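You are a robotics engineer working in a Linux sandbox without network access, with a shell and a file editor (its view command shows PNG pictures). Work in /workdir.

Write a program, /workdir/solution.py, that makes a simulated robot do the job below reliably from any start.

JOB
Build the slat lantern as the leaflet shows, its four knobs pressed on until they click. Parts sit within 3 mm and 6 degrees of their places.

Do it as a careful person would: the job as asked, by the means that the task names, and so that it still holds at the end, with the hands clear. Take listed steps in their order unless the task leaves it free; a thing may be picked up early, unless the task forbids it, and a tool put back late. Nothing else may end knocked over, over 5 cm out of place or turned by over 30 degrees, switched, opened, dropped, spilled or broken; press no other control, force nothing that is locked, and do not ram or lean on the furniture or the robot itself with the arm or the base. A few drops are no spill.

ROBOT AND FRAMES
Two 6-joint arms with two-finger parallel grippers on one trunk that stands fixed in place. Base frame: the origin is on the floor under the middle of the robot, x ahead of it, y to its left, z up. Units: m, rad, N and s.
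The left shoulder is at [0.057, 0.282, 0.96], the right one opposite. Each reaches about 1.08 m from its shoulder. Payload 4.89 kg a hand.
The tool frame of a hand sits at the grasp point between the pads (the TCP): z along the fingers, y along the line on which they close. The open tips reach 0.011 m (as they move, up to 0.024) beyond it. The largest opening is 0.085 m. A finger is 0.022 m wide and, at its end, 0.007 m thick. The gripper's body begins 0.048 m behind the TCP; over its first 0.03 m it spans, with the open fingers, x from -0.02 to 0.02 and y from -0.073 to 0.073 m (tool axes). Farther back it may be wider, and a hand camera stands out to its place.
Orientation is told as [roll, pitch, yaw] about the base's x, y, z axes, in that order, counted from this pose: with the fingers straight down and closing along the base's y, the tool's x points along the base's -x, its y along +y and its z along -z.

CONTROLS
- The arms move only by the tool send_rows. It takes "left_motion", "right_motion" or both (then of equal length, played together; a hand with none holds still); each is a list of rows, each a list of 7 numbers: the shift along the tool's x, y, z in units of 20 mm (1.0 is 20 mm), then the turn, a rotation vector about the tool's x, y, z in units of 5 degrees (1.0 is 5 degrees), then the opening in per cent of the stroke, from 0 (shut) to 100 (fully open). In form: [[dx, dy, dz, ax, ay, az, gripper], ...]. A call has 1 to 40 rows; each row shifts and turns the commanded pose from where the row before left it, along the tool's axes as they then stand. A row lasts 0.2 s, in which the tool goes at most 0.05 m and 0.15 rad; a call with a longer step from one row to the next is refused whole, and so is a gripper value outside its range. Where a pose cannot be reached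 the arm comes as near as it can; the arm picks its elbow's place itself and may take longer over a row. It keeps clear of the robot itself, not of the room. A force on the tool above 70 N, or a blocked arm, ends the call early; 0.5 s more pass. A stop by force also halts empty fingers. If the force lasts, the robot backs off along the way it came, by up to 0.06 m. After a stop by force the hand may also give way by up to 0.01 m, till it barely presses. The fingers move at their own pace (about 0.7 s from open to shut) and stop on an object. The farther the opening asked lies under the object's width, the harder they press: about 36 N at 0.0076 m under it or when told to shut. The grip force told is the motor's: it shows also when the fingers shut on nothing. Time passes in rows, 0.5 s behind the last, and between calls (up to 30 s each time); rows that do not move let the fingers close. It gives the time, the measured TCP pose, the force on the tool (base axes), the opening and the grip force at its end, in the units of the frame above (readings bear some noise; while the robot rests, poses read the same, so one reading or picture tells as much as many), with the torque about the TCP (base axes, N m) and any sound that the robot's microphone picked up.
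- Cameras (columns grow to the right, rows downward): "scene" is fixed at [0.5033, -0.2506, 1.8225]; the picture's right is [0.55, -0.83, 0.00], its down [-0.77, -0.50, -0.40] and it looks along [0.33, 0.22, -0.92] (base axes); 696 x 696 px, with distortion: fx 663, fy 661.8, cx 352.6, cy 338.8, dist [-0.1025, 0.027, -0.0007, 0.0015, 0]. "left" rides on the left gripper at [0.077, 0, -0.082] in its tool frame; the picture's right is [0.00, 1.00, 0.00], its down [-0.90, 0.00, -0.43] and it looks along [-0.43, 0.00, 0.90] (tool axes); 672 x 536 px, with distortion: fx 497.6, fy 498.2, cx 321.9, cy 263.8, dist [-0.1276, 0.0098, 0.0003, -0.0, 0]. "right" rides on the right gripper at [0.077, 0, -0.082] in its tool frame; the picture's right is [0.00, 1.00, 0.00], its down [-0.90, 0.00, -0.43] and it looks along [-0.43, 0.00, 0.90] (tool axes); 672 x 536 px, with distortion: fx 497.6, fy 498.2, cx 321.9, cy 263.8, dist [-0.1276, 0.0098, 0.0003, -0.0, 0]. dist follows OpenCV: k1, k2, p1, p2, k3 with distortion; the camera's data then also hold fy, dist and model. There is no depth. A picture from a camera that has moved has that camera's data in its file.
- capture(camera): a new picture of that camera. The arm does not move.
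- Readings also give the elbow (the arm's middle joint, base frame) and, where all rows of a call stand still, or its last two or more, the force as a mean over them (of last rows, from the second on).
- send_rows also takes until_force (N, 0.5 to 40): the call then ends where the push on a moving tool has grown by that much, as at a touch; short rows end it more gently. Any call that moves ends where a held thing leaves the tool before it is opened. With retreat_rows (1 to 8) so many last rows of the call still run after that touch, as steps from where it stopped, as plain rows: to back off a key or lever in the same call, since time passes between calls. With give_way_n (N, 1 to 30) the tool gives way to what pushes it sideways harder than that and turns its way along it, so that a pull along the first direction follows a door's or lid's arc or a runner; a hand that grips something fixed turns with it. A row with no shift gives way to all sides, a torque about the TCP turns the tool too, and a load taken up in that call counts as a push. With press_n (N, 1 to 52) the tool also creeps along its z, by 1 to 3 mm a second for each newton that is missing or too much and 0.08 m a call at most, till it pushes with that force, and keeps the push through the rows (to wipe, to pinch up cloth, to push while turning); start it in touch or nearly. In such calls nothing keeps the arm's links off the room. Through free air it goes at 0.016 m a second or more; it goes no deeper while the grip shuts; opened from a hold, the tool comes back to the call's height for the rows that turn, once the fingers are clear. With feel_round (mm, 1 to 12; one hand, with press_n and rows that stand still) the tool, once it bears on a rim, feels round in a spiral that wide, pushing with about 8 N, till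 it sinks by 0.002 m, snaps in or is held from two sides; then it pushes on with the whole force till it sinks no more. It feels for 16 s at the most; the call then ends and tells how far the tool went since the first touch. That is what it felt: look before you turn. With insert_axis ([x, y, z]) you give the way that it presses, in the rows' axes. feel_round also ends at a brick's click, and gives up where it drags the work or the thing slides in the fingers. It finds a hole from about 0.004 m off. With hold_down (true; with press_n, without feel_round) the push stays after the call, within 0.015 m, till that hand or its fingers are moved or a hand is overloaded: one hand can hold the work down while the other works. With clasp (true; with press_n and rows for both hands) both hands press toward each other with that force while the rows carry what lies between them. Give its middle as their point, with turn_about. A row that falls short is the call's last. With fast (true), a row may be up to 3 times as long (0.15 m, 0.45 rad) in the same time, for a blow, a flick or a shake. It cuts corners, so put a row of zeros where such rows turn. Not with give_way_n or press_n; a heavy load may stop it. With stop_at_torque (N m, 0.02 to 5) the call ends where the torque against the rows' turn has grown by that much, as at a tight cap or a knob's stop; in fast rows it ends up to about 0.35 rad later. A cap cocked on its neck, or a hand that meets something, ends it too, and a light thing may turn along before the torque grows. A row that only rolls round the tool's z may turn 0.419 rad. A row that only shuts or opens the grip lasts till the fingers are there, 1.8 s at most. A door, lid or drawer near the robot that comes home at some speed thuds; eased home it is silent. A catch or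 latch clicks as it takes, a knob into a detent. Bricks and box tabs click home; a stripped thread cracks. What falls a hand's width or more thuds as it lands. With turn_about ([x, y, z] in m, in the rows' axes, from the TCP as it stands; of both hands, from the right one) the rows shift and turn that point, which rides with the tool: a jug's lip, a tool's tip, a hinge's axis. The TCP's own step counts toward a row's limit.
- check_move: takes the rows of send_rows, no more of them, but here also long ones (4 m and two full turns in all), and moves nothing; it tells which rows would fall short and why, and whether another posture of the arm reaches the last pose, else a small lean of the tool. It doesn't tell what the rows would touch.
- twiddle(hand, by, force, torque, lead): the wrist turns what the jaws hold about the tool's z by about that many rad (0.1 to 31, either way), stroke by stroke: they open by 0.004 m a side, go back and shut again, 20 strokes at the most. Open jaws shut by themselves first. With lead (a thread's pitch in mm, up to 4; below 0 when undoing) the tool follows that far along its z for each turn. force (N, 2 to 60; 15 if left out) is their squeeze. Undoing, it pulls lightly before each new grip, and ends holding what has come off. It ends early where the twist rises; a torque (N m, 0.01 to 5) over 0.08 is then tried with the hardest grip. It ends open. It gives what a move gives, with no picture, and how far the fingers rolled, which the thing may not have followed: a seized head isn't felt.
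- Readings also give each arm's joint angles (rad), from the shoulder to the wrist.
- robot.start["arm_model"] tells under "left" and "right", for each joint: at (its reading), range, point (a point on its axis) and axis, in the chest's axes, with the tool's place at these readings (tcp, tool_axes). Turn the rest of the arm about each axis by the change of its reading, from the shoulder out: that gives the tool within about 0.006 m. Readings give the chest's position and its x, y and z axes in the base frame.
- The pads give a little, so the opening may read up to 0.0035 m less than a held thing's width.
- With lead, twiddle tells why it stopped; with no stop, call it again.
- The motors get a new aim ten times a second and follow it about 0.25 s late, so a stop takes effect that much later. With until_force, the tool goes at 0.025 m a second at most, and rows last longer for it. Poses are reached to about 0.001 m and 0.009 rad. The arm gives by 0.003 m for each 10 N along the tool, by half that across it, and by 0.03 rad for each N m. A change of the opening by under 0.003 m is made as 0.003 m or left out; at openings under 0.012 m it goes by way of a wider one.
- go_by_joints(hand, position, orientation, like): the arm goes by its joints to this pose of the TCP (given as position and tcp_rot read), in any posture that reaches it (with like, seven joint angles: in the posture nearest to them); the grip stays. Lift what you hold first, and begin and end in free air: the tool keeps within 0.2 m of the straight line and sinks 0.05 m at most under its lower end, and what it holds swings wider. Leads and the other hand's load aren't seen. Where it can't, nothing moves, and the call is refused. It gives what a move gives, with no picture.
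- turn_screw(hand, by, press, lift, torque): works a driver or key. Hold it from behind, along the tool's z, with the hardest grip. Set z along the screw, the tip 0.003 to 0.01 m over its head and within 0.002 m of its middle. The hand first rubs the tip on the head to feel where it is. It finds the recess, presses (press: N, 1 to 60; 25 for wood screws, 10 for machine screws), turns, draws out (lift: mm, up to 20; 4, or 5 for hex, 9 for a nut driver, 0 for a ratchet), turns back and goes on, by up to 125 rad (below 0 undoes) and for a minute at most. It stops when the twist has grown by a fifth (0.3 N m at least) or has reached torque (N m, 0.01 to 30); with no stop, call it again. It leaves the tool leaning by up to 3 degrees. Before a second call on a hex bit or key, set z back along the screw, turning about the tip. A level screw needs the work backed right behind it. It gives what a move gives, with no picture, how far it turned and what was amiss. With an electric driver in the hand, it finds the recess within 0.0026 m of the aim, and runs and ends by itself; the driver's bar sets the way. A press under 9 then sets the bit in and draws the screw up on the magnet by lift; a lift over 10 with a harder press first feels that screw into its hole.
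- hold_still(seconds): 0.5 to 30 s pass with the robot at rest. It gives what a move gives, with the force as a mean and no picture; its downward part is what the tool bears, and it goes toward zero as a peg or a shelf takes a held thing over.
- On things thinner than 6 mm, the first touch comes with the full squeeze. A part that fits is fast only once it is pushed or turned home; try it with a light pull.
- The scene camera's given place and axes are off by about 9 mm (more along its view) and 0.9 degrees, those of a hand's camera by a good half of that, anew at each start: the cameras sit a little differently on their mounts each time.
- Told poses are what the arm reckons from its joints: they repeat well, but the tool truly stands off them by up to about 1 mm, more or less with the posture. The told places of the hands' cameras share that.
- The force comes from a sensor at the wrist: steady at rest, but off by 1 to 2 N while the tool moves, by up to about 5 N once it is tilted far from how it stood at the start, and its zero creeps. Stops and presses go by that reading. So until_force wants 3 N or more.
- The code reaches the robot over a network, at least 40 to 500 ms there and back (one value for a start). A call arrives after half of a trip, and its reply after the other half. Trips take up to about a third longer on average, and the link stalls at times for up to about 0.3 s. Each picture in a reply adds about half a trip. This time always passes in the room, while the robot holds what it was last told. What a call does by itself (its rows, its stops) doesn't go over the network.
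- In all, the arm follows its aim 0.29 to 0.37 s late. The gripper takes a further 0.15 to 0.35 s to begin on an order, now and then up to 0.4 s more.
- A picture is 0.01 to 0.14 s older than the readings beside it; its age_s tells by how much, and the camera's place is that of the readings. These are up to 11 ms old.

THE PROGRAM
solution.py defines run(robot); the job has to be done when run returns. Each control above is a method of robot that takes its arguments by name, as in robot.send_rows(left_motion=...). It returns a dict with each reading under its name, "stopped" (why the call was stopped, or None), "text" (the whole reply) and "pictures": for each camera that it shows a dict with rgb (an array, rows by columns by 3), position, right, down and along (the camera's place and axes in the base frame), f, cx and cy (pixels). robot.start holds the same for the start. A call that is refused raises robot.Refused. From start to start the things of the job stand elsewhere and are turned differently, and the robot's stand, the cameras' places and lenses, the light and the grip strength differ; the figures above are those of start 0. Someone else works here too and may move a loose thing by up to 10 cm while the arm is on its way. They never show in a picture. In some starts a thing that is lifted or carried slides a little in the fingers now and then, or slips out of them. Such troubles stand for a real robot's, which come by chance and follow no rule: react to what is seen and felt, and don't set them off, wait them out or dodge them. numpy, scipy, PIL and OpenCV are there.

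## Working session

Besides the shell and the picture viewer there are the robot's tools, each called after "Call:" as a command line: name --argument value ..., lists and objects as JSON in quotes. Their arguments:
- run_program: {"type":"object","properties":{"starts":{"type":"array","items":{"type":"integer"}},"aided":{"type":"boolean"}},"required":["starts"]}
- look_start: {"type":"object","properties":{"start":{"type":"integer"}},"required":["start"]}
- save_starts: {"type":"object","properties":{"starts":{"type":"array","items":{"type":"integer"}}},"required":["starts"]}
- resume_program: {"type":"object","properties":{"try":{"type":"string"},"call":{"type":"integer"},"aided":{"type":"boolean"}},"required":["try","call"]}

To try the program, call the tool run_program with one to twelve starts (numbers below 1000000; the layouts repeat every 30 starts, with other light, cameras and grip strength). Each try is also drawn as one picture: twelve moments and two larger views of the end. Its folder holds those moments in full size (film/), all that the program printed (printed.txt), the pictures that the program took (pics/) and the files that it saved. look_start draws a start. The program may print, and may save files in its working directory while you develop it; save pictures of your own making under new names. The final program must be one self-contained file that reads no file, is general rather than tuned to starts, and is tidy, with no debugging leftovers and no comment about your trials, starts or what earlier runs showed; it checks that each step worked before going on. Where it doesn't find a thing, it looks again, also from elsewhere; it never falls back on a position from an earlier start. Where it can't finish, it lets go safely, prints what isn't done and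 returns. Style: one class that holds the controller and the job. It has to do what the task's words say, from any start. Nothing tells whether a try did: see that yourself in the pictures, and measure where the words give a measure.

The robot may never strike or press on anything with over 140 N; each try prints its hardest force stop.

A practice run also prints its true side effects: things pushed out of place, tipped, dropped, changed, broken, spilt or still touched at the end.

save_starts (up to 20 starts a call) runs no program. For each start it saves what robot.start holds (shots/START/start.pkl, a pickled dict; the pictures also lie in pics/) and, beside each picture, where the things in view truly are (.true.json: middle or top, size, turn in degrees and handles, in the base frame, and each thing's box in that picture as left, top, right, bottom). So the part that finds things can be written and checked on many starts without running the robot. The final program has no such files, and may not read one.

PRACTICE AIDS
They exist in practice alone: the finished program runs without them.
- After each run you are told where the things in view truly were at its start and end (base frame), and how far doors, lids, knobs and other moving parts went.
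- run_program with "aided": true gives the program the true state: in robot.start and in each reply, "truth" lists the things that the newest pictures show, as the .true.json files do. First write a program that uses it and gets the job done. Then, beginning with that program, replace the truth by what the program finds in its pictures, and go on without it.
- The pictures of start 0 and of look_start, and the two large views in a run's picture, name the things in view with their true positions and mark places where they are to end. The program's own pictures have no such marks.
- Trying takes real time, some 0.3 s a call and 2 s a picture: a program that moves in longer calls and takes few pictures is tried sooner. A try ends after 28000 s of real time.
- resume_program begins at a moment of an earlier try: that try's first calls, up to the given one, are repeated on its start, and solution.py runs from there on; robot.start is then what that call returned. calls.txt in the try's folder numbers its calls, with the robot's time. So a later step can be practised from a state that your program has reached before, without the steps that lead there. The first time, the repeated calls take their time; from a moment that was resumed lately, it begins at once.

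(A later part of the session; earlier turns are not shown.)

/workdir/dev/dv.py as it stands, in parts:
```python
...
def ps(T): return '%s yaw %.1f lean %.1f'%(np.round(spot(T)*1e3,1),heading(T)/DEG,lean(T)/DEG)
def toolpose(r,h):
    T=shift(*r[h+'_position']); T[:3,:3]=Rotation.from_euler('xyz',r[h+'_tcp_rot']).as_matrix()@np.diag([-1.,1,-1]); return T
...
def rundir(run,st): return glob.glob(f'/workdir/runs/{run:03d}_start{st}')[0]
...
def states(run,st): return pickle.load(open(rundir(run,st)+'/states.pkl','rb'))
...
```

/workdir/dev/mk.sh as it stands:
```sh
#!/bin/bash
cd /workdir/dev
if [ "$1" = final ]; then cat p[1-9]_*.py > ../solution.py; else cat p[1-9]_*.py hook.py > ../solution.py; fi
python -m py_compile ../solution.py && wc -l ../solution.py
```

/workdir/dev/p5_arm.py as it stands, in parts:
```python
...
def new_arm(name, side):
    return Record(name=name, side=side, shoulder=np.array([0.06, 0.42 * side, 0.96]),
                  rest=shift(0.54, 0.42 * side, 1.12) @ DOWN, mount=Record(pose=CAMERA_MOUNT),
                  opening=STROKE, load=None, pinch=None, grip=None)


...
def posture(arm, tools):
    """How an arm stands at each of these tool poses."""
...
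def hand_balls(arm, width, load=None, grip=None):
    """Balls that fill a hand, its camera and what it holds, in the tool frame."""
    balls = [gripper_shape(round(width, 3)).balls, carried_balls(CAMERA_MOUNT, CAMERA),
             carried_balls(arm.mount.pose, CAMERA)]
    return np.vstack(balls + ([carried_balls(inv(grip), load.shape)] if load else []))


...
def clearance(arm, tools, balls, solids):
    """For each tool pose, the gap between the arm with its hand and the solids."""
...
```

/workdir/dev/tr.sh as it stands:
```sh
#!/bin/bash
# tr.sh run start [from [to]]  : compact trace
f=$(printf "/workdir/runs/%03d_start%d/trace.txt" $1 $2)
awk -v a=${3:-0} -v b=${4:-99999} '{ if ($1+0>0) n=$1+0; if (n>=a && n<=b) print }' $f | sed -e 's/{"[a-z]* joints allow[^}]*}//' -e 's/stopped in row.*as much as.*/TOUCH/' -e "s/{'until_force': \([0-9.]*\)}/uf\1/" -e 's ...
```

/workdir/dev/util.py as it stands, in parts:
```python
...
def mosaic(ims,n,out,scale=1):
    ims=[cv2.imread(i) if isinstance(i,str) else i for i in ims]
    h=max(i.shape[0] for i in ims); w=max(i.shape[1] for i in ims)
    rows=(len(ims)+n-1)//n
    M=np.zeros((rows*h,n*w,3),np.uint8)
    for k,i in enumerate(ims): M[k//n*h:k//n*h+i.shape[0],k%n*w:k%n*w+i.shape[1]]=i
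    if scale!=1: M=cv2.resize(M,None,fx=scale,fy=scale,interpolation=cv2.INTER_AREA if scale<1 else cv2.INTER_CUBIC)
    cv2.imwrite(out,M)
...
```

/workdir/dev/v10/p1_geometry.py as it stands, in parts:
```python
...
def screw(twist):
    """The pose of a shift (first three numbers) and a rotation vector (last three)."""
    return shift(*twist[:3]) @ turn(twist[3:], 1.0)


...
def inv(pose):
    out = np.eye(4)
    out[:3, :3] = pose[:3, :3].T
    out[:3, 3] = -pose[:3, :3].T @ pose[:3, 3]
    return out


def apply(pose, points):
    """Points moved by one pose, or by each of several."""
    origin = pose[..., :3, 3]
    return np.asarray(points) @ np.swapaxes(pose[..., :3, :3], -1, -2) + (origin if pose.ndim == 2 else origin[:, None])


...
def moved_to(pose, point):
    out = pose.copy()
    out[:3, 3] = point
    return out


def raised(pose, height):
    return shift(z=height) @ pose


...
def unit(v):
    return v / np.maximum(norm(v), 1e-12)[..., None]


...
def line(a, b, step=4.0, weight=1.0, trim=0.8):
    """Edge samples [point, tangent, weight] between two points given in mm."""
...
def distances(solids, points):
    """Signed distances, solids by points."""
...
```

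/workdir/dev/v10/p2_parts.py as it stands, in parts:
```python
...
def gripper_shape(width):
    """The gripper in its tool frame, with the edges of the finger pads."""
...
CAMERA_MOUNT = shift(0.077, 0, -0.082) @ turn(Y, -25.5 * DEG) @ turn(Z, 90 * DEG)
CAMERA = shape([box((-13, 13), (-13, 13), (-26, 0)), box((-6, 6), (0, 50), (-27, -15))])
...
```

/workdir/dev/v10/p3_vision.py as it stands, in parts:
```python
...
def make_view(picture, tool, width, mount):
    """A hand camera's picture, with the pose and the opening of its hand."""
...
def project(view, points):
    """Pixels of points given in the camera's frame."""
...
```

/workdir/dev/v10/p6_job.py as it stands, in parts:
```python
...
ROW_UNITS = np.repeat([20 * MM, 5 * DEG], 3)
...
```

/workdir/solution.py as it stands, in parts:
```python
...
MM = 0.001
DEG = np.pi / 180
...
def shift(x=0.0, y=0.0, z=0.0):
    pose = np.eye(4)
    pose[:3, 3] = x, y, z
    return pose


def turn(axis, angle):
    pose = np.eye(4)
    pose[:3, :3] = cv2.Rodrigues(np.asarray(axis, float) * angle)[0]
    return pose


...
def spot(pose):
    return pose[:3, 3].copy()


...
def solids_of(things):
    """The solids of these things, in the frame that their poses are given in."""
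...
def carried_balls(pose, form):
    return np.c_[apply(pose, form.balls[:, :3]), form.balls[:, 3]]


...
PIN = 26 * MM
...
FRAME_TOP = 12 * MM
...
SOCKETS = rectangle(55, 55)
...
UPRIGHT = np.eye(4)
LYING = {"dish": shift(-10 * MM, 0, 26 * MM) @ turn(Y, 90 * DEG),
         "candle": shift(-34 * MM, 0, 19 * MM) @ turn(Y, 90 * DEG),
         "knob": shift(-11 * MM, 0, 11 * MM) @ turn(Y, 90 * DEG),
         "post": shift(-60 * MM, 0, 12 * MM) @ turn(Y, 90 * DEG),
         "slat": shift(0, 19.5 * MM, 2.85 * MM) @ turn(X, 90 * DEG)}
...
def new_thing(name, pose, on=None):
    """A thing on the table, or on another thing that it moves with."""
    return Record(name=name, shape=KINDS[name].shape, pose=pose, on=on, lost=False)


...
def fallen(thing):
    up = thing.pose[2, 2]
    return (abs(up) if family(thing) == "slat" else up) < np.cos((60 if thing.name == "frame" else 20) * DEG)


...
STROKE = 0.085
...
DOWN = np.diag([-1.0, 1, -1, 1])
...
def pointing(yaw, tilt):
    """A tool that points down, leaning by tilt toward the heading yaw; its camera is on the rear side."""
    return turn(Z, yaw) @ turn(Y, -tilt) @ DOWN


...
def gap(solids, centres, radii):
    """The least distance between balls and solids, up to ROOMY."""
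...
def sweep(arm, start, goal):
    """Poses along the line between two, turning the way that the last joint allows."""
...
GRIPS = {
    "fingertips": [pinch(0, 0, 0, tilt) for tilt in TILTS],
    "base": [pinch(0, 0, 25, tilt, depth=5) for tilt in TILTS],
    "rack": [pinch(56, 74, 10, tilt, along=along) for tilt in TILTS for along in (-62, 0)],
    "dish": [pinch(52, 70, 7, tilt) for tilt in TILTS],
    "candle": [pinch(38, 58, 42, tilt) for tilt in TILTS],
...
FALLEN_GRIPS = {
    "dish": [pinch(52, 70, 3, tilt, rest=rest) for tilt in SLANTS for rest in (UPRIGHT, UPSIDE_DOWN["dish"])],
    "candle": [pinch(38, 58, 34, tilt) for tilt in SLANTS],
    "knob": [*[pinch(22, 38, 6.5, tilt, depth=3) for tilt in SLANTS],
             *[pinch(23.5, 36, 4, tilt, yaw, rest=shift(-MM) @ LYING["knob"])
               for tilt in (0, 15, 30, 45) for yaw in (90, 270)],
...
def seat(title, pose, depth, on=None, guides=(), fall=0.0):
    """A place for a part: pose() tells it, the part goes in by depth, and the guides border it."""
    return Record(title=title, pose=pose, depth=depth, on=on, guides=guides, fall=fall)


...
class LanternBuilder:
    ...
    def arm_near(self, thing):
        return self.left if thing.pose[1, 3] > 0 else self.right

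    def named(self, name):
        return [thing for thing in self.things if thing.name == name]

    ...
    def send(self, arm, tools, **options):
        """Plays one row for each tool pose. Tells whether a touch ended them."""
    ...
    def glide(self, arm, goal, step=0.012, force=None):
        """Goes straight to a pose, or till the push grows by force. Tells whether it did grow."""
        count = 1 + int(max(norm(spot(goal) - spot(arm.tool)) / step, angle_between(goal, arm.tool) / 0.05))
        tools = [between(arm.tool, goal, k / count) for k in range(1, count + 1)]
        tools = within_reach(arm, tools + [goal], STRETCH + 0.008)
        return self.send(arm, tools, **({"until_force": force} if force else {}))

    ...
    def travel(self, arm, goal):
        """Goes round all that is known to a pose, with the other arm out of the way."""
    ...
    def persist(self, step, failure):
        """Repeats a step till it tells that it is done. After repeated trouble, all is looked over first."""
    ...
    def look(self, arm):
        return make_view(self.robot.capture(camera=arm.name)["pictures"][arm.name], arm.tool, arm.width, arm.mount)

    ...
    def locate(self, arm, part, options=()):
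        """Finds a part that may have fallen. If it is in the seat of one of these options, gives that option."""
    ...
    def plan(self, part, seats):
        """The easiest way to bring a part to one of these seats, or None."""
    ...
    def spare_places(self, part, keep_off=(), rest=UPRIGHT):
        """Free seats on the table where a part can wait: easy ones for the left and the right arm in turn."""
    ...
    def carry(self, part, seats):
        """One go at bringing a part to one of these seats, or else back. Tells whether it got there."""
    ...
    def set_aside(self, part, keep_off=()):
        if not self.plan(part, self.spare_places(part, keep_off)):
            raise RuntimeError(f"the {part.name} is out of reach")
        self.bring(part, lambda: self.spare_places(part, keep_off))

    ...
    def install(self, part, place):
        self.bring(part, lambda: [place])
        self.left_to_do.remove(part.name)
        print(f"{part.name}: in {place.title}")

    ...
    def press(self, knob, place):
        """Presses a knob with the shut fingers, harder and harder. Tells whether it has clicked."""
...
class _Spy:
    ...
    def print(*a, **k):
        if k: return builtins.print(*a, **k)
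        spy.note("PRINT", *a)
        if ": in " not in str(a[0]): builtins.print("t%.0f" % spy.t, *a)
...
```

```bash
cd /workdir/dev; cat > res2.py <<'EOF'
# res2.py seed : knobs against the lantern, resumed from 029_start127 call 583
from dv import *
f='../tmp/snap127.pkl'
if not os.path.exists(f):
    S=states(29,127); s=next(s for s in S if s['n']>583)
    pickle.dump(dict(snap=[(n,P.tolist(),i) for n,P,i in s['before']],mounts={c:[x for x in S if x['cam']==c][-1]['mount'].tolist() for c in('left','right')}),open(f,'wb'))
open('../solution.py','a').write('''

d = %r
def scenario(b, spy):
    rng = np.random.default_rng(%s)
    T = [new_thing(n, np.array(P)) for n, P, _ in d["snap"]]
    for t, (n, P, i) in zip(T, d["snap"]): t.on = T[i] if i is not None else None
    b.table = T.pop(); b.things = T; base = b.base = b.named("base")[0]; frame = b.named("frame")[0]
    for a in b.arms: a.mount.pose = np.array(d["mounts"][a.name]); a.opening = min(a.width, STROKE)
    def build():
        for k, (knob, hole) in enumerate(zip(b.named("knob"), SOCKETS)):
            up = k == 3
            if not up:
                g = GRIPS["knob"]; GRIPS["knob"] = FALLEN_GRIPS["knob"]
                lying = lambda: [s for yaw in (0, 90, 180, 270) for s in b.spare_places(knob, rest=turn(Z, yaw * DEG) @ LYING["knob"])[:2]]
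                if not b.plan(knob, lying()):
                    GRIPS["knob"] = g; b.set_aside(knob); GRIPS["knob"] = FALLEN_GRIPS["knob"]
                b.persist(lambda: fallen(knob) or b.carry(knob, lying()), "x"); GRIPS["knob"] = g
            for _ in range(60):
                q, y, yaw = rng.integers(4), rng.uniform(-.05, .05), rng.choice([0, 180, 90, rng.uniform(0, 360), rng.uniform(0, 360)])
                rest = UPRIGHT if up else turn(Z, yaw * DEG) @ LYING["knob"]; bl = carried_balls(rest, knob.shape)
                pose = base.pose @ turn(Z, q * 90 * DEG) @ shift(0.0755 - (bl[:, 0] - bl[:, 3]).min(), y, 0) @ rest
                wall = [seat("the wall", pose.copy, 0)]
                if b.plan(knob, wall): break
            print("WALL", q, "%%.0f %%.0f" %% (y * 1e3, yaw), np.round(spot(pose) * 1e3))
            try: print("placed", b.carry(knob, wall))
            except RuntimeError as e: print("placing:", e)
            b.locate(b.arm_near(knob), knob); bl = carried_balls(knob.pose, knob.shape)
            print("GAP %%.1f" %% (1e3 * gap(solids_of([base]), bl[:, :3], bl[:, 3])))
            place = seat("its place on a pin", lambda: frame.pose @ shift(*hole * MM, FRAME_TOP), PIN - FRAME_TOP, base, [frame])
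            b.clicked = False
            try:
                b.install(knob, place)
                b.persist(lambda: b.press(knob, place), "the knob doesn't click"); print("OK")
            except RuntimeError as e: print("FAILED", e)
        b.left_to_do = []
    b.build = build
''' % (pickle.load(open(f,'rb')),sys.argv[1]))
EOF
./mk.sh && python res2.py 1 && python -m py_compile ../solution.py
```

```text
2367 ../solution.py
```

Call:
resume_program --try "029_start127" --call 583

```text
start 127: the program ran to its end; ended at 1271 s after 51 calls; force stops 0; side effects: none; picture: runs/030_start127/film.png
truly, at the start (base frame, m): lantern base middle [0.888, -0.135, 0.754], turned -175.0 degrees; candle dish middle [0.723, -0.388, 0.75], turned -78.0 degrees; pillar candle middle [0.835, -0.563, 0.775], turned -30.0 degrees; corner post middle [0.858, -0.276, 0.83], turned -80.0 degrees; corner post middle [0.736, -0.298, 0.83], turned 10.0 degrees; door post middle [0.919, -0.265, 0.83], turned -80.0 degrees; door post middle [0.797, -0.287, 0.83], turned 100.0 degrees; red slat middle [0.8, 0.048, 0.765], turned -92.0 degrees; red slat middle [0.676, 0.052, 0.765], turned -92.0 degrees; red slat middle [0.893, 0.045, 0.765], turned -92.0 degrees; yellow slat middle [0.738, 0.05, 0.765], turned -92.0 degrees; yellow slat middle [0.924, 0.044, 0.765], turned -92.0 degrees; yellow slat middle [0.831, 0.047, 0.765], turned -92.0 degrees; teal slat middle [0.707, 0.051, 0.765], turned -92.0 degrees; teal slat middle [0.862, 0.046, 0.765], turned -92.0 degrees; teal slat middle [0.769, 0.049, 0.765], turned -92.0 degrees
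truly, at the end (base frame, m): lantern base middle [0.701, -0.104, 0.754], turned -174.0 degrees; candle dish middle [0.7, -0.104, 0.773], turned -26.0 degrees; pillar candle middle [0.7, -0.104, 0.803], turned 6.0 degrees; corner post middle [0.75, -0.043, 0.832], turned -174.0 degrees; corner post middle [0.761, -0.153, 0.832], turned 97.0 degrees; door post middle [0.64, -0.055, 0.832], turned 6.0 degrees; door post middle [0.652, -0.164, 0.832], turned 6.0 degrees; red slat middle [0.756, -0.098, 0.787], turned -84.0 degrees; red slat middle [0.706, -0.158, 0.787], turned 6.0 degrees; red slat middle [0.695, -0.049, 0.787], turned 6.0 degrees; yellow slat middle [0.707, -0.159, 0.826], turned -174.0 degrees; yellow slat middle [0.694, -0.049, 0.826], turned 6.0 degrees; yellow slat middle [0.756, -0.098, 0.826], turned -84.0 degrees; teal slat middle [0.706, -0.158, 0.865], turned 6.0 degrees; teal slat middle [0.756, -0.098, 0.865], turned 96.0 degrees; lantern top middle [0.7, -0.104, 0.917], turned -84.0 degrees
t1204 WALL 1 45 90 [658. -21. 751.]
t1247 placing: the right arm fell short
t1247 looking for the knob
t1252 CRASH ['build', 'build', 'locate', 'glances', 'peer', 'travel']
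t1252 Stopped: the right arm fell short
t1270 Not done: dish, candle, corner post, door post, corner post, door post, red slat, yellow slat, teal slat, red slat, yellow slat, teal slat, red slat, yellow slat, teal slat, frame, knob, knob's click, knob, knob's click, knob, knob's click, knob, knob's click
end t1270 calls 51 pics 13 cpu 7
```

```bash
cd /workdir/dev; W=200 ./tr.sh 30 127 22 | grep -v "refit\|fit_load"
```

```text
22 t1191 R carry/put/steer r2 p [849.4,-541.6,764.7] F [-0.6,-0.4,0.4] w 21.6 
23 t1192 R carry/put/steer r2 p [850.2,-541.0,764.4] F [-0.5,-0.5,0.4] w 21.6 
24 t1194 R carry/put/steer r2 p [850.2,-541.0,764.5] F [-0.4,-0.6,0.4] w 21.6 
25 t1196 R carry/put/lower/meets r4 uf4.0 p [849.7,-541.0,761.7] F [-0.3,-0.6,1.7] w 21.6 TOUCH {'TOUCH
26 t1197 R carry/put/let_go/set_opening r1 p [849.6,-541.0,761.7] F [-0.4,-0.6,1.0] w 37.6 
27 t1200 R carry/put/let_go/back_off r7 p [849.4,-480.1,796.4] F [-0.3,-0.9,0.8] w 37.6 
28 t1204 R carry/sits/peer/travel r18 p [864.5,-572.2,838.0] F [-0.2,0.1,-0.1] w 37.6 
29 LOOK#6 right carry/sits/peer
PRINT WALL 1 45 90 [658. -21. 751.]
 TAKE knob right w24 tilt 25->20 the wall cost 4.7
30 t1213 R carry/take/take/reach_for/travel r25 p [814.7,-558.1,833.0] F [0.1,-0.5,1.1] w 37.6 
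31 LOOK#7 right carry/take/take/reach_for
32 t1216 R carry/take/take/reach_for r4 p [825.9,-558.1,810.8] F [-0.6,0.3,0.9] w 37.6 
33 t1218 R carry/take/take/reach_for r6 uf6.0 p [833.5,-558.2,792.0] F [-0.9,0.1,0.9] w 37.6 
34 LOOK#8 right carry/take/take/reach_for
35 t1221 R carry/take/take/reach_for r6 uf6.0 p [844.2,-558.0,769.1] F [-0.5,-0.1,1.5] w 37.6 
36 LOOK#9 right carry/take/take/reach_for
37 t1223 R carry/take/take/reach_for r2 p [844.2,-558.0,769.1] F [-0.4,0.0,1.4] w 37.6 
38 t1224 R carry/take/take/shut_on/set_opening r1 p [844.1,-558.0,769.1] F [-0.7,-0.1,1.4] w 24.0 
39 t1226 R carry/take/take r4 p [844.1,-558.0,782.0] F [0.3,0.0,0.2] w 24.0 
40 LOOK#10 right carry/take/take
41 t1236 R carry/put/travel r40 p [645.4,-9.2,801.8] F [-6.3,1.8,50.1] w 24.0 
42 t1237 R carry/put/travel r1 p [645.4,-9.1,801.5] F [-5.0,2.4,49.4] w 24.0 
43 t1247 R carry/put/travel r38 p [849.2,-561.3,766.7] F [-5.5,1.0,54.2] w 23.6 
PRINT placing: the right arm fell short
PRINT looking for the knob
44 t1252 R locate/glances/peer/travel r18 p [863.1,-589.6,928.8] F [0.0,-0.4,-0.6] w 24.0 
n.py",line 1648,in locate
 for views,region in self.glances(arm,places):
 ~~~~~~~~~~~~^^^^^^^^^^^^^
 File "solution.py",line 1615,in glances
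 views = [self.peer(arm,point,0.22,(swing + aside) * DEG) for aside in (-65,0,65)]
 ~~~~~~~~~^^^^^^^^^^^^^^^^^^^^^^^^^^^^^^^^^^^^^^^^^
 File "solution.py",line 1469,in peer
 self.travel(arm,tools[usable.argmax()])
 ~~~~~~~~~~~^^^^^^^^^^^^^^^^^^^^^^^^^^^^^
 File "solution.py",line 1429,in travel
 raise RuntimeError(f"the {arm.name} arm fell short")
RuntimeError: the right arm fell short

PRINT CRASH ['build','build','locate','glances','peer','travel']
45 LOOK#11 left 
46 LOOK#12 right 
PRINT Stopped: the right arm fell short
47 t1254 L clear/travel r3 p [539.8,420.0,1119.4] F [1.6,0.9,-0.2] w 40.4 
48 t1262 R clear r39 uf4.0 p [863.0,-591.5,767.6] F [0.3,-0.1,1.4] w 24.0 TOUCH {'TOUCH
49 t1264 R clear/let_go/set_opening r1 p [863.0,-591.5,767.6] F [0.3,0.0,0.5] w 37.9 
50 t1266 R clear/let_go/back_off r7 p [865.9,-593.5,837.9] F [0.4,-0.6,-0.2] w 37.9 
51 t1270 R clear/travel r16 p [539.3,-419.4,1119.2] F [0.4,-0.3,-0.5] w 37.9 
PRINT Not done: dish,candle,corner post,door post,corner post,door post,red slat,yellow slat,teal slat,red slat,yellow slat,teal slat,red slat,yellow slat,teal slat,frame,knob,knob's click,knob,knob's
```

```bash
cd /workdir/dev; cat > t76.py <<'EOF'
from dv import *
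S=states(30,127); M=pickle.load(open(rundir(30,127)+'/moves.pkl','rb'))
m=[m for m in M if m[0]==41][0]; T=toolpose(m[5],'right'); print(T, m[5]['right_wrist_torque'], m[5]['right_contact_force'], m[5]['stopped'])
K=[new_thing(n,P) for n,P,_ in S[10]['before'] if n!='knob']
arm=new_arm('right',-1); arm.mount.pose=S[10]['mount']
b=hand_balls(arm,0.024); st=posture(arm,T[None])
for dz in (0,-0.02,-0.033):
  T2=raised(T,dz); st=posture(arm,T2[None])
  for k in K:
    d=distances(solids_of([k]),apply(T2,b[:,:3])).min(0)-b[:,3]; e=distances(solids_of([k]),st.centres[0]).min(0)-st.radii
    if min(d.min(),e.min())<0.012: print(dz,k.name,'%.1f'%(d.min()*1e3),b[d.argmin()]*1e3,'%.1f'%(e.min()*1e3),e.argmin())
F=T[:3,:3].T@m[5]['right_contact_force']; Q=T[:3,:3].T@m[5]['right_wrist_torque']; p=np.cross(F,Q)/(F@F)
for s in (0,.03,.06,.09,.1,.12,.15): print(s,(p+s*unit(F))*1e3, apply(T,p+s*unit(F))*1e3)
print([ps(k.pose) for k in K if k.name=='frame'])
EOF
python t76.py; ls ../runs/030_start127/film
```

```text
[[-0.08  1.    0.05  0.65]
 [ 0.93  0.1  -0.37 -0.01]
 [-0.37  0.02 -0.93  0.8 ]
 [ 0.    0.    0.    1.  ]] [-1.03, 0.1, -0.27] [-6.3, 1.8, 50.1] None
0 frame 8.1 [-45.   9. -93.   9.] 26.6 15
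-0.02 slat rack 4.2 [ 7.7  15.35 18.84  3.3 ] 96.0 15
-0.02 base 6.7 [-7.7  15.35 18.84  3.3 ] 100.9 15
-0.02 frame 7.7 [-45.   9. -93.   9.] 25.0 15
-0.033 slat rack -0.1 [ 7.7  15.35 13.02  3.3 ] 83.1 15
-0.033 base 6.8 [-7.7  15.35 18.84  3.3 ] 89.6 15
-0.033 table 4.1 [  4.7  -15.35  20.84   3.3 ] 98.1 15
0 [-19.32  -4.12   7.11] [643.25 -30.08 802.28]
0.03 [-29.03  -7.25 -21.11] [639.51 -29.01 832.03]
0.06 [-38.74 -10.37 -49.32] [635.77 -27.94 861.77]
0.09 [-48.45 -13.5  -77.53] [632.03 -26.87 891.52]
0.1 [-51.68 -14.54 -86.94] [630.78 -26.52 901.44]
0.12 [ -58.16  -16.62 -105.75] [628.28 -25.8  921.27]
0.15 [ -67.87  -19.74 -133.96] [624.54 -24.74 951.01]
['[ 700.3 -102.8  888.3] yaw -83.9 lean 0.1']
00_0s.png
01_53s.png
02_95s.png
03_140s.png
04_207s.png
05_288s.png
06_449s.png
07_626s.png
08_818s.png
09_958s.png
10_1121s.png
11_1271s.png
```

```bash
cd /workdir/dev; ./mk.sh && python res2.py 1 && cat >> ../solution.py <<'EOF'

scen0 = scenario
def scenario(b, spy):
    scen0(b, spy)
    def build():
        for a in b.arms: b.travel(a, a.rest)
        b.glide(b.right, shift(0.58, -0.12, 1.08) @ DOWN, 0.04)
        b.send(b.left, sweep(b.left, b.left.tool, shift(0.63, 0.08, 1.2) @ pointing(-90 * DEG, 60 * DEG)))
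        b.look(b.left)
        b.send(b.right, sweep(b.right, b.right.tool, shift(0.6, -0.15, 1.08) @ pointing(90 * DEG, 0)))
        b.look(b.left)
        b.glide(b.left, shift(0, 0.15, 0) @ b.left.tool, 0.04)
        b.left_to_do = []
    b.build = build
EOF
```

```text
2367 ../solution.py
```

Call:
resume_program --try "029_start127" --call 583

```text
start 127: the program ran to its end; ended at 1184 s after 10 calls; force stops 0; side effects: none; picture: runs/031_start127/film.png
truly, at the start (base frame, m): lantern base middle [0.888, -0.135, 0.754], turned -175.0 degrees; candle dish middle [0.723, -0.388, 0.75], turned -78.0 degrees; pillar candle middle [0.835, -0.563, 0.775], turned -30.0 degrees; corner post middle [0.858, -0.276, 0.83], turned -80.0 degrees; corner post middle [0.736, -0.298, 0.83], turned 10.0 degrees; door post middle [0.919, -0.265, 0.83], turned -80.0 degrees; door post middle [0.797, -0.287, 0.83], turned 100.0 degrees; red slat middle [0.8, 0.048, 0.765], turned -92.0 degrees; red slat middle [0.676, 0.052, 0.765], turned -92.0 degrees; red slat middle [0.893, 0.045, 0.765], turned -92.0 degrees; yellow slat middle [0.738, 0.05, 0.765], turned -92.0 degrees; yellow slat middle [0.924, 0.044, 0.765], turned -92.0 degrees; yellow slat middle [0.831, 0.047, 0.765], turned -92.0 degrees; teal slat middle [0.707, 0.051, 0.765], turned -92.0 degrees; teal slat middle [0.862, 0.046, 0.765], turned -92.0 degrees; teal slat middle [0.769, 0.049, 0.765], turned -92.0 degrees
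truly, at the end (base frame, m): lantern base middle [0.7, -0.103, 0.754], turned -174.0 degrees; candle dish middle [0.7, -0.104, 0.773], turned -26.0 degrees; pillar candle middle [0.7, -0.104, 0.803], turned 6.0 degrees; corner post middle [0.749, -0.043, 0.832], turned -173.0 degrees; corner post middle [0.761, -0.152, 0.832], turned 96.0 degrees; door post middle [0.639, -0.055, 0.832], turned 6.0 degrees; door post middle [0.651, -0.164, 0.832], turned 6.0 degrees; red slat middle [0.755, -0.097, 0.787], turned -84.0 degrees; red slat middle [0.706, -0.158, 0.787], turned 6.0 degrees; red slat middle [0.695, -0.049, 0.787], turned 6.0 degrees; yellow slat middle [0.706, -0.159, 0.826], turned -174.0 degrees; yellow slat middle [0.694, -0.049, 0.826], turned 6.0 degrees; yellow slat middle [0.756, -0.098, 0.826], turned -84.0 degrees; teal slat middle [0.707, -0.158, 0.865], turned 6.0 degrees; teal slat middle [0.756, -0.097, 0.865], turned 96.0 degrees; lantern top middle [0.7, -0.103, 0.917], turned -84.0 degrees
t1184 The lantern is built.
end t1184 calls 10 pics 2 cpu 1
```

```bash
cd /workdir/dev; grep -n "^def " p1_geometry.py p3_vision.py | cut -c1-130 | grep -i "proj\|pixel\|view"; cat > t77.py <<'EOF'
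from dv import *
S=states(31,127); M=pickle.load(open(rundir(31,127)+'/moves.pkl','rb')); ims=[]
for s in S:
    m=[m for m in M if m[0]<s['n']][-1]; T=toolpose(m[5],'right'); w=m[5]['right_grip_width']
    pic=dict(s['pic'],rgb=cv2.imdecode(np.frombuffer(s['png'],np.uint8),1)); v=make_view(pic,s['tool'],s['width'],Record(pose=s['mount']))
    im=cv2.resize((255*(pic['rgb'][:,:,::-1]/255.)**.6).astype(np.uint8),None,fx=2,fy=2,interpolation=cv2.INTER_CUBIC)
    so=solids_of([Record(shape=gripper_shape(round(w,3)),pose=T),Record(shape=CAMERA,pose=T@CAMERA_MOUNT)])
    C=np.array(list(itertools.product((-1,1),repeat=3)))
    for i in (0,1,2,3,8,-2,-1):
        q=project(v,apply(so.pose[i],C*so.half[i])); q=q[0] if isinstance(q,tuple) else q
        for a,b in itertools.combinations(range(8),2):
            if abs(C[a]-C[b]).sum()==2: cv2.line(im,tuple((q[a][:2]*2+.5).astype(int).tolist()),tuple((q[b][:2]*2+.5).astype(int).tolist()),(0,255,0),1,cv2.LINE_AA)
    ims.append(im)
mosaic(ims,2,'../tmp/a.png',.7)
EOF
python t77.py
```

```text
p3_vision.py:10:def make_view(picture, tool, width, mount):
p3_vision.py:20:def project(view, points):
p3_vision.py:32:def camera_of(view):
p3_vision.py:36:def pixels_of(view, points):
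p3_vision.py:40:def sight_lines(view):
p3_vision.py:49:def in_picture(view, pixels, border):
p3_vision.py:53:def sample(image, pixels):
p3_vision.py:59:def seen_edges(view, thing, others):
p3_vision.py:155:def job_for(thing, views, spread, frame=None):
p3_vision.py:196:def calibrate(views):
```

View /workdir/tmp/a.png

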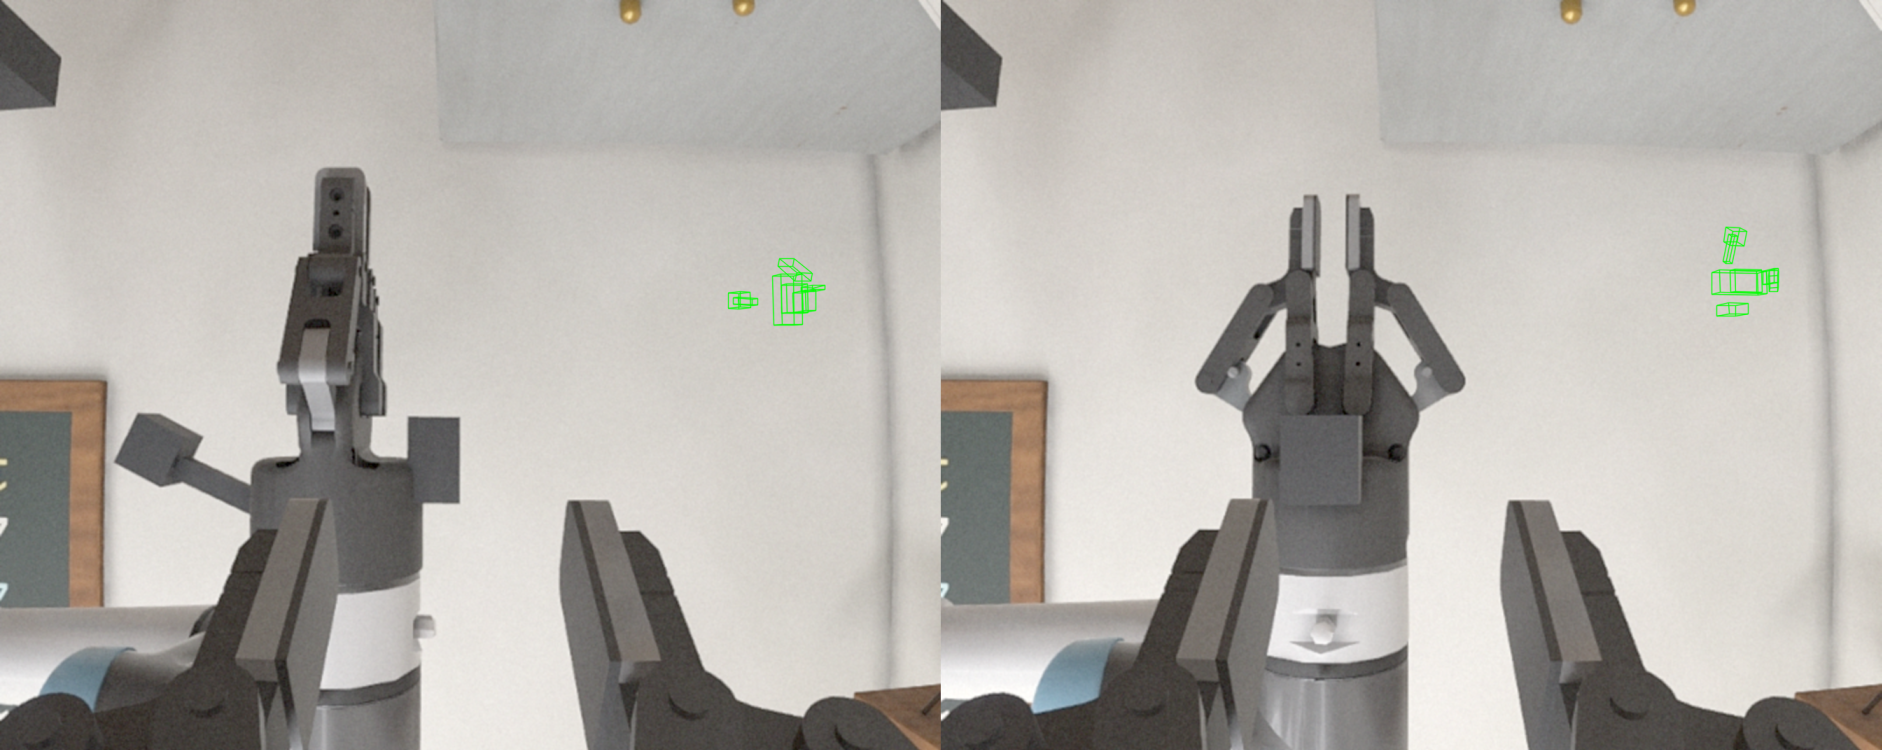

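```bash
cd /workdir/dev; sed -i 's/q=project(v,/q=pixels_of(v,/; s/ims.append(im)/ims.append(im[200:950,130:830])/; s/,.7)$/,1)/' t77.py; python t77.py; grep -n "def shape" -A32 p1_geometry.py
```

```text
160:def shape(solids, edges=(), lathes=(), ball=8 * MM):
161-    balls = [balls_in(solid, ball) for solid in solids]
162-    return Record(solids=pack(solids), paints=[solid.paint for solid in solids], lathes=lathes,
163-                  edges=np.vstack([np.zeros((0, 7)), *edges]), balls=np.vstack(balls),
164-                  ball_paints=np.repeat([str(solid.paint) for solid in solids], [len(b) for b in balls]))
165-
166-
167-def pack(solids):
168-    return Record(pose=np.array([s.pose for s in solids]).reshape(-1, 4, 4),
169-                  half=np.array([s.half for s in solids]).reshape(-1, 3),
170-                  round=np.array([s.round for s in solids], bool))
171-
172-
173-def solids_of(things):
174-    """The solids of these things, in the frame that their poses are given in."""
175-    if not things:
176-        return pack([])
177-    return Record(pose=np.concatenate([t.pose @ t.shape.solids.pose for t in things]),
178-                  half=np.concatenate([t.shape.solids.half for t in things]),
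179-                  round=np.concatenate([t.shape.solids.round for t in things]))
180-
181-
182-def carried_balls(pose, form):
183-    return np.c_[apply(pose, form.balls[:, :3]), form.balls[:, 3]]
184-
185-
186-def moved_edges(pose, edges):
187-    return np.c_[apply(pose, edges[:, :3]), edges[:, 3:6] @ pose[:3, :3].T, edges[:, 6]]
188-
189-
190-def merged(things):
191-    """One shape for several things, in the frame of the first."""
192-    parts = [Record(shape=t.shape, pose=inv(things[0].pose) @ t.pose) for t in things]
```

View /workdir/tmp/a.png

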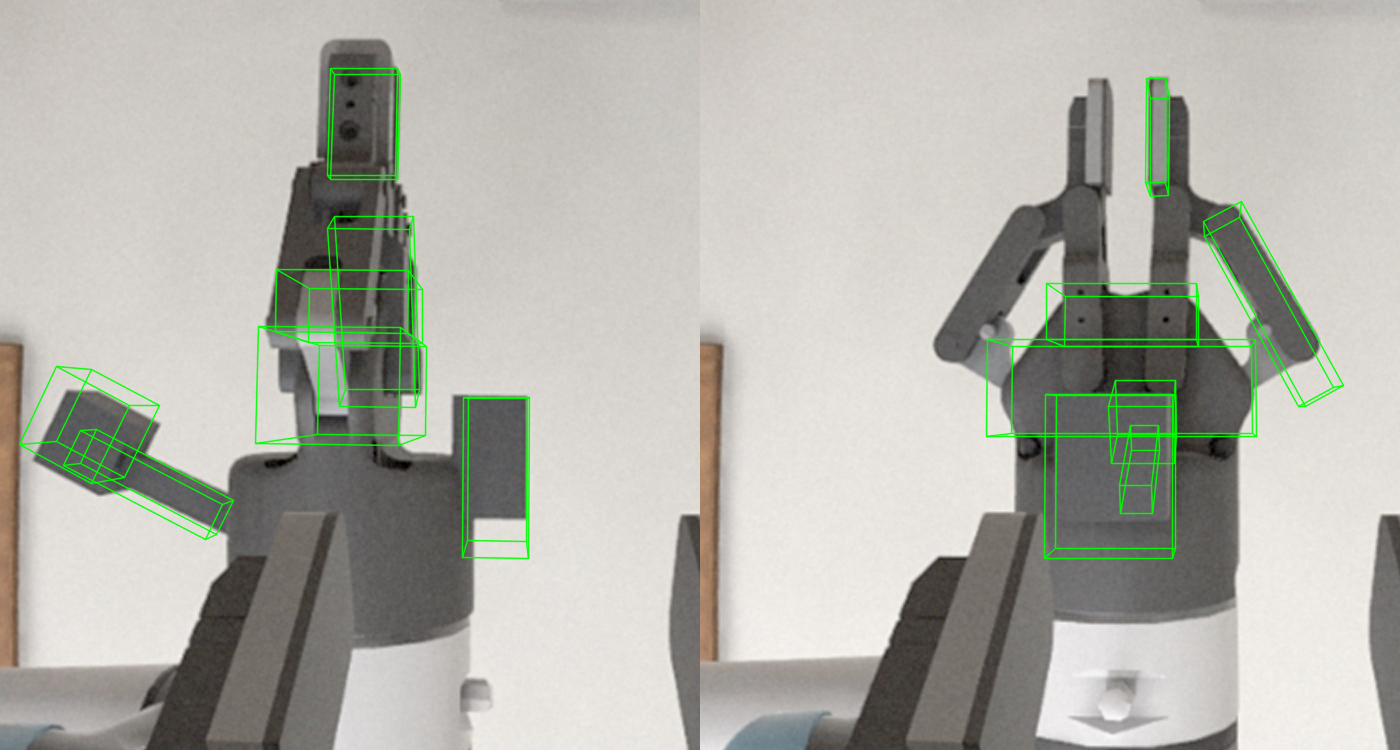

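```bash
cd /workdir/dev; grep -n "def balls_in" -A16 p1_geometry.py; ./mk.sh && python res2.py 1 && cat >> ../solution.py <<'EOF'

scen0 = scenario
def scenario(b, spy):
    scen0(b, spy)
    def build():
        arm = b.right; F = moved_to(b.base.pose, spot(b.named("frame")[0].pose)); arm.opening = 0.024
        for title, R, pt in (("block0", pointing(0, 0), (-54, 0, -84)), ("block20", pointing(0, 20 * DEG), (-54, 0, -84)), ("side", pointing(90 * DEG, 0), (0, 69, -72))):
            for k, dd in enumerate((10, 7, 4, 2, 0, -2, -5, -9, -13)):
                T = F @ shift(-0.075 - dd * MM, 0, 0.012) @ R @ shift(*-np.array(pt) * MM)
                if k == 0: b.travel(arm, raised(T, 0.03))
                b.glide(arm, raised(T, 0.03 if title == "side" else 0.012), 0.005)
                hit = b.glide(arm, raised(T, -0.012), 0.002, 4)
                print(title, dd, hit, np.round((spot(arm.tool) - spot(T)) * 1e3, 1), b.reply["right_contact_force"], b.reply["right_wrist_torque"])
                b.glide(arm, raised(T, 0.03), 0.01)
                if hit: break
        b.left_to_do = []
    b.build = build
EOF
```

```text
148:def balls_in(solid, largest):
149-    """Balls [centre, radius] that fill a solid's outer layer."""
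150-    radius = min(solid.half.min(), largest)
151-    core = solid.half - radius
152-    axes = [np.linspace(-c, c, int(np.ceil(2 * c / max(1.7 * radius, 0.75 * largest) - 1e-6)) + 1) for c in core]
153-    centres = lattice(*axes)
154-    centres = centres[(np.abs(centres) > core - 1e-6).any(1)]
155-    if solid.round:
156-        centres[:, :2] = unit(centres[:, :2]) * np.abs(centres[:, :2]).max(1, keepdims=True)
157-    return np.c_[apply(solid.pose, centres), np.full(len(centres), radius)]
158-
159-
160-def shape(solids, edges=(), lathes=(), ball=8 * MM):
161-    balls = [balls_in(solid, ball) for solid in solids]
162-    return Record(solids=pack(solids), paints=[solid.paint for solid in solids], lathes=lathes,
163-                  edges=np.vstack([np.zeros((0, 7)), *edges]), balls=np.vstack(balls),
164-                  ball_paints=np.repeat([str(solid.paint) for solid in solids], [len(b) for b in balls]))
2367 ../solution.py
```

Call:
resume_program --try "029_start127" --call 583

```text
start 127: the program ran to its end; ended at 1261 s after 43 calls; force stops 0; side effects: none; picture: runs/032_start127/film.png
truly, at the start (base frame, m): lantern base middle [0.888, -0.135, 0.754], turned -175.0 degrees; candle dish middle [0.723, -0.388, 0.75], turned -78.0 degrees; pillar candle middle [0.835, -0.563, 0.775], turned -30.0 degrees; corner post middle [0.858, -0.276, 0.83], turned -80.0 degrees; corner post middle [0.736, -0.298, 0.83], turned 10.0 degrees; door post middle [0.919, -0.265, 0.83], turned -80.0 degrees; door post middle [0.797, -0.287, 0.83], turned 100.0 degrees; red slat middle [0.8, 0.048, 0.765], turned -92.0 degrees; red slat middle [0.676, 0.052, 0.765], turned -92.0 degrees; red slat middle [0.893, 0.045, 0.765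], turned -92.0 degrees; yellow slat middle [0.738, 0.05, 0.765], turned -92.0 degrees; yellow slat middle [0.924, 0.044, 0.765], turned -92.0 degrees; yellow slat middle [0.831, 0.047, 0.765], turned -92.0 degrees; teal slat middle [0.707, 0.051, 0.765], turned -92.0 degrees; teal slat middle [0.862, 0.046, 0.765], turned -92.0 degrees; teal slat middle [0.769, 0.049, 0.765], turned -92.0 degrees
truly, at the end (base frame, m): lantern base middle [0.7, -0.103, 0.754], turned -174.0 degrees; candle dish middle [0.7, -0.104, 0.773], turned -26.0 degrees; pillar candle middle [0.7, -0.104, 0.803], turned 6.0 degrees; corner post middle [0.749, -0.043, 0.832], turned -173.0 degrees; corner post middle [0.761, -0.152, 0.832], turned 96.0 degrees; door post middle [0.639, -0.055, 0.832], turned 6.0 degrees; door post middle [0.651, -0.164, 0.832], turned 6.0 degrees; red slat middle [0.755, -0.097, 0.787], turned -84.0 degrees; red slat middle [0.706, -0.158, 0.787], turned 6.0 degrees; red slat middle [0.695, -0.049, 0.787], turned 6.0 degrees; yellow slat middle [0.706, -0.158, 0.826], turned -174.0 degrees; yellow slat middle [0.694, -0.049, 0.826], turned 6.0 degrees; yellow slat middle [0.756, -0.098, 0.826], turned -84.0 degrees; teal slat middle [0.707, -0.158, 0.865], turned 6.0 degrees; teal slat middle [0.756, -0.097, 0.865], turned 96.0 degrees; lantern top middle [0.7, -0.103, 0.917], turned -84.0 degrees
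t1164 block0 10 False [ -0.   -0.  -10.9] [0.2, 0.0, 0.3] [0.01, 0.03, -0.01]
t1172 block0 7 False [  0.5   0.6 -11.5] [-0.4, -0.3, 0.2] [0.05, -0.06, 0.0]
t1180 block0 4 False [  0.4  -0.1 -12.2] [-0.4, 0.3, 0.8] [-0.04, -0.06, 0.01]
t1188 block0 2 False [ -0.2   0.4 -11.8] [0.2, -0.1, 0.9] [0.03, 0.02, -0.01]
t1196 block0 0 False [ -0.1   0.3 -12.8] [0.4, 0.5, 0.2] [-0.06, 0.05, 0.0]
t1202 block0 -2 True [ 0.9 -0.2  0.3] [-0.6, -0.6, 1.2] [0.12, -0.11, -0.01]
t1212 block20 10 False [  0.1   0.3 -12. ] [0.0, -0.2, 0.6] [0.07, 0.03, 0.03]
t1220 block20 7 False [ -0.    0.1 -11.4] [-0.4, -0.6, 1.2] [0.12, 0.01, 0.05]
t1228 block20 4 False [ -0.3  -0.5 -12.6] [-0.3, 0.0, 0.7] [0.02, 0.0, 0.03]
t1237 block20 2 False [ -1.1  -0.4 -11.6] [-0.1, 0.1, 1.3] [0.01, 0.06, 0.03]
t1245 block20 0 False [ -0.5   1.  -12. ] [-0.1, 0.0, 0.8] [0.04, 0.04, 0.04]
t1252 block20 -2 True [-0.5  0.1  1.2] [-0.3, -0.3, 1.4] [0.08, 0.01, 0.05]
t1253 CRASH ['build', 'build', 'travel']
t1253 Stopped: the right arm has no free way
t1261 Not done: dish, candle, corner post, door post, corner post, door post, red slat, yellow slat, teal slat, red slat, yellow slat, teal slat, red slat, yellow slat, teal slat, frame, knob, knob's click, knob, knob's click, knob, knob's click, knob, knob's click
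end t1261 calls 43 pics 2 cpu 2
```

```bash
cd /workdir/dev; cat >> t76.py <<'EOF'
C=m[3]
for r in m[4]['right_motion']: C=C@screw(np.array(r[:6])*ROW_UNITS)
fr=[k for k in K if k.name=='frame'][0]
print('commanded: block corner in frame',apply(inv(fr.pose)@C,np.array([[-54,18,-84],[-54,-18,-84]])*MM)*1e3,'balls',clearance(arm,[C],b,solids_of([fr]))*1e3)
EOF
python t76.py | tail -2; cat mock2.py; echo ------; cat mock3.py; cat ../tmp/mock.txt | cut -c1-220
```

```text
commanded: block corner in frame [[-72.86 -28.01 -11.37]
 [-72.89 -64.01 -11.44]] balls [2.09]
from mock import *
def two(a):
    st,name=a; m=Mock(st); m.survey(); rng=np.random.default_rng(st); part=min(m.named(name),key=lambda t:t.pose[0,3]); t0=time.time()
    c=spot(part.pose)
    while 1:
        P=shift(*(c[:2]+rng.uniform(-.13,.13,2)),TABLE_TOP)@turn(Z,rng.uniform(0,7))@LYING[family(part)]
        B=carried_balls(P,part.shape)
        if gap(solids_of(m.without(part)),B[:,:3],B[:,3])>.008 and B[:,0].min()>m.table.pose[0,3]+.02: break
    part.pose,part.on=P,None; err=''
    try:
        with contextlib.redirect_stdout(io.StringIO()):
            for k in range(5):
                if not fallen(part): break
                m.stand_up(part)
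    except Exception as e: err=repr(e)[:45]
    if fallen(part):
        here=m.surroundings(part,None); S=same_poses(part,part.pose)
        free=[g for g in grips_for(part) for a in m.arms if easiest(a,part,g,S,.02,here[0],solids_of([]))]
        ok=[g for g in grips_for(part) for a in m.arms if easiest(a,part,g,S,.02,*here)]
        B=carried_balls(part.pose,part.shape)
        print(name,st,k,np.round(B[:,:2].mean(0),2),'r %.2f'%min(norm(B[:,:2].mean(0)-a.shoulder[:2]) for a in m.arms),'gap %.0f'%(1e3*gap(solids_of(m.without(part)),B[:,:3],B[:,3])),len(free),len(ok))
    return name,st,k if not fallen(part) else 'X',err,round(time.time()-t0)
if __name__=='__main__':
    from multiprocessing import Pool
    with Pool(2) as p:
        for name in sys.argv[1:]:
            R=p.map(two,[(st,name) for st in range(20)]); print(name,[r[2] for r in R],{r[3] for r in R},'cpu',max(r[4] for r in R),flush=True)
------
from mock import *
# slats askew in their slots with both neighbours present
def one(st):
    m=Mock(st); m.survey(); out=[]
    rack,=m.named('slat rack'); S=sorted([t for t in m.things if family(t)=='slat'],key=lambda t:t.pose[0,3])
    for k in (2,4):
        s=S[k]; p0=s.pose
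        for roll,pitch in [(8,0),(-8,0),(12,6),(-12,6),(15,-6),(-14,6),(17,6),(-24,6)]:
            s.on=None; s.pose=p0@shift(0,0,0.005*(pitch!=0)+0.003)@turn(Y,pitch*DEG)@turn(X,roll*DEG)@shift(z=-0.003)
            w=m.plan(s,m.rack_places(s,[UPRIGHT]))
            out.append('%d:%s'%(roll,'-' if not w else 'h%.0f'%(w.grip.pose[2,3]*1e3)))
        s.pose=p0; s.on=rack; out.append('|')
    print(st,' '.join(out),flush=True)
for st in (12,0): one(st)
0: 748s cpu 11s [base -69 9] dpR10 ysL10 tsL10 kkR30 
1: 798s cpu 14s [base -39 -10] dpR10 rsL10(2.4) [slat -49 29] [slat 49 -29] kkR10 kkR10 kkR30 
2: 864s cpu 16s [base -169 39] ddR10 dpR10 [slat -79 9] [slat -39 0] ysL10 [slat 119 -9] tsR10 kkR10 kkR20 
3: 810s cpu 7s [base -199 -20] kkR0* ddR20 dpR10 ysL10 kkR10 
4: 876s cpu 9s [base -109 -10] ddR0* ccL30 cpR10 dpR20 [slat -69 19] [slat 69 -19] kkR20 kkR10 
5: 869s cpu 19s [base -149 19] kkL0* [slat -39 9] ysL10 [slat 39 -9] kkL10 
6: 779s cpu 16s [base -179 19] ccR0* ddR10 dpR10 ysL10 
7: 874s cpu 12s [base -189 29] kkR0* dpR10 rsL10 [slat -39 29] ysL10 [slat 39 -29] kkR20 
8: 756s cpu 15s [base -109 -60] ddL40 cpR10 dpR20 kkR10 kkR30 
9: 858s cpu 15s [base -49 29] ccL40 cpR10 [post -79 -30] dpR10 [post 79 30] [slat -39 19] [slat 39 -19] kkR10 kkR10 
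10: 794s cpu 10s [base -59 29] ccR20 [slat -29 19] [slat 29 -19] kkR10 kkR20 kkR20 
11: 877s cpu 11s [base -69 -50] kkL0* cpR10 [post -69 -20] dpR10 [post 69 20] [slat -69 9] [slat 69 -9] kkR10 kkR30 kkR10 
12: 752s cpu 13s [base -39 9] ddR10 dpR10 
13: 838s cpu 13s [base -109 9] dpR10 rsL10(2.2) [slat -29 69] ysR10 [slat 29 -69] kkR20 kkR20 
14: 824s cpu 14s [base -109 -10] dpR10 [slat -89 29] [slat 89 -29] ffL20 kkR10 
15: 794s cpu 14s [base -59 49] cpR10 dpR20 ysL10 ysL10 
16: 752s cpu 8s [base -119 -50] kkL10* ddR40 dpR10 kkR40 
17: 840s cpu 8s [base -139 -40] ddR0* cpR20 dpR20 [slat -19 9] ysL10 tsL10 [slat 19 -9] kkR10 kkR10 kkR30 
18: 868s cpu 18s [base -109 -70] kkR0* ddR40 cpR10 dpR20 [slat -19 19] [slat 19 -19] kkR30 
19: 827s cpu 10s [base -99 -40] kkL0* cpR10 dpR20 rsL10(2.4) [slat -59 0] [slat 59 0] kkR10 
20: 841s cpu 8s [base -219 19] ddL0* kkL0* cpR10 dpR20 kkR10 
21: 837s cpu 17s [base -99 -10] ddL0* ccR20 [slat -49 9] [slat 49 -9] kkR20 kkR10 
22: 844s cpu 9s [base -69 -10] kkL0* ccR20 dpR10 [slat -69 9] [slat 69 -9] kkR20 kkR10 kkL10 
23: 771s cpu 8s [base -69 29] dpR10 ysL10 
24: 820s cpu 13s [base -39 9] ddR20 cpR10 dpR10 [slat -89 29] ysL10 [slat 89 -29] kkR20 
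25: 872s cpu 16s [base -199 29] ddR0* ccR20 dpR10 [slat -69 29] ysL10 [slat 69 -29] kkR20 
26: 818s cpu 17s [base -129 -90] ddR0* ccR0* dpR10 kkL30 kkR10 kkR20 
27: 788s cpu 9s [base -139 -20] ddR0* ccR30 dpR10 ysL10 kkL40 kkR10 
28: 838s cpu 15s [base -69 49] ccR30 dpR10 [slat -89 39] ysL10 [slat 89 -39] 
29: 812s cpu 11s [base -109 9] kkL0* ddR10 cpR10 dpR10 ysL10 
```

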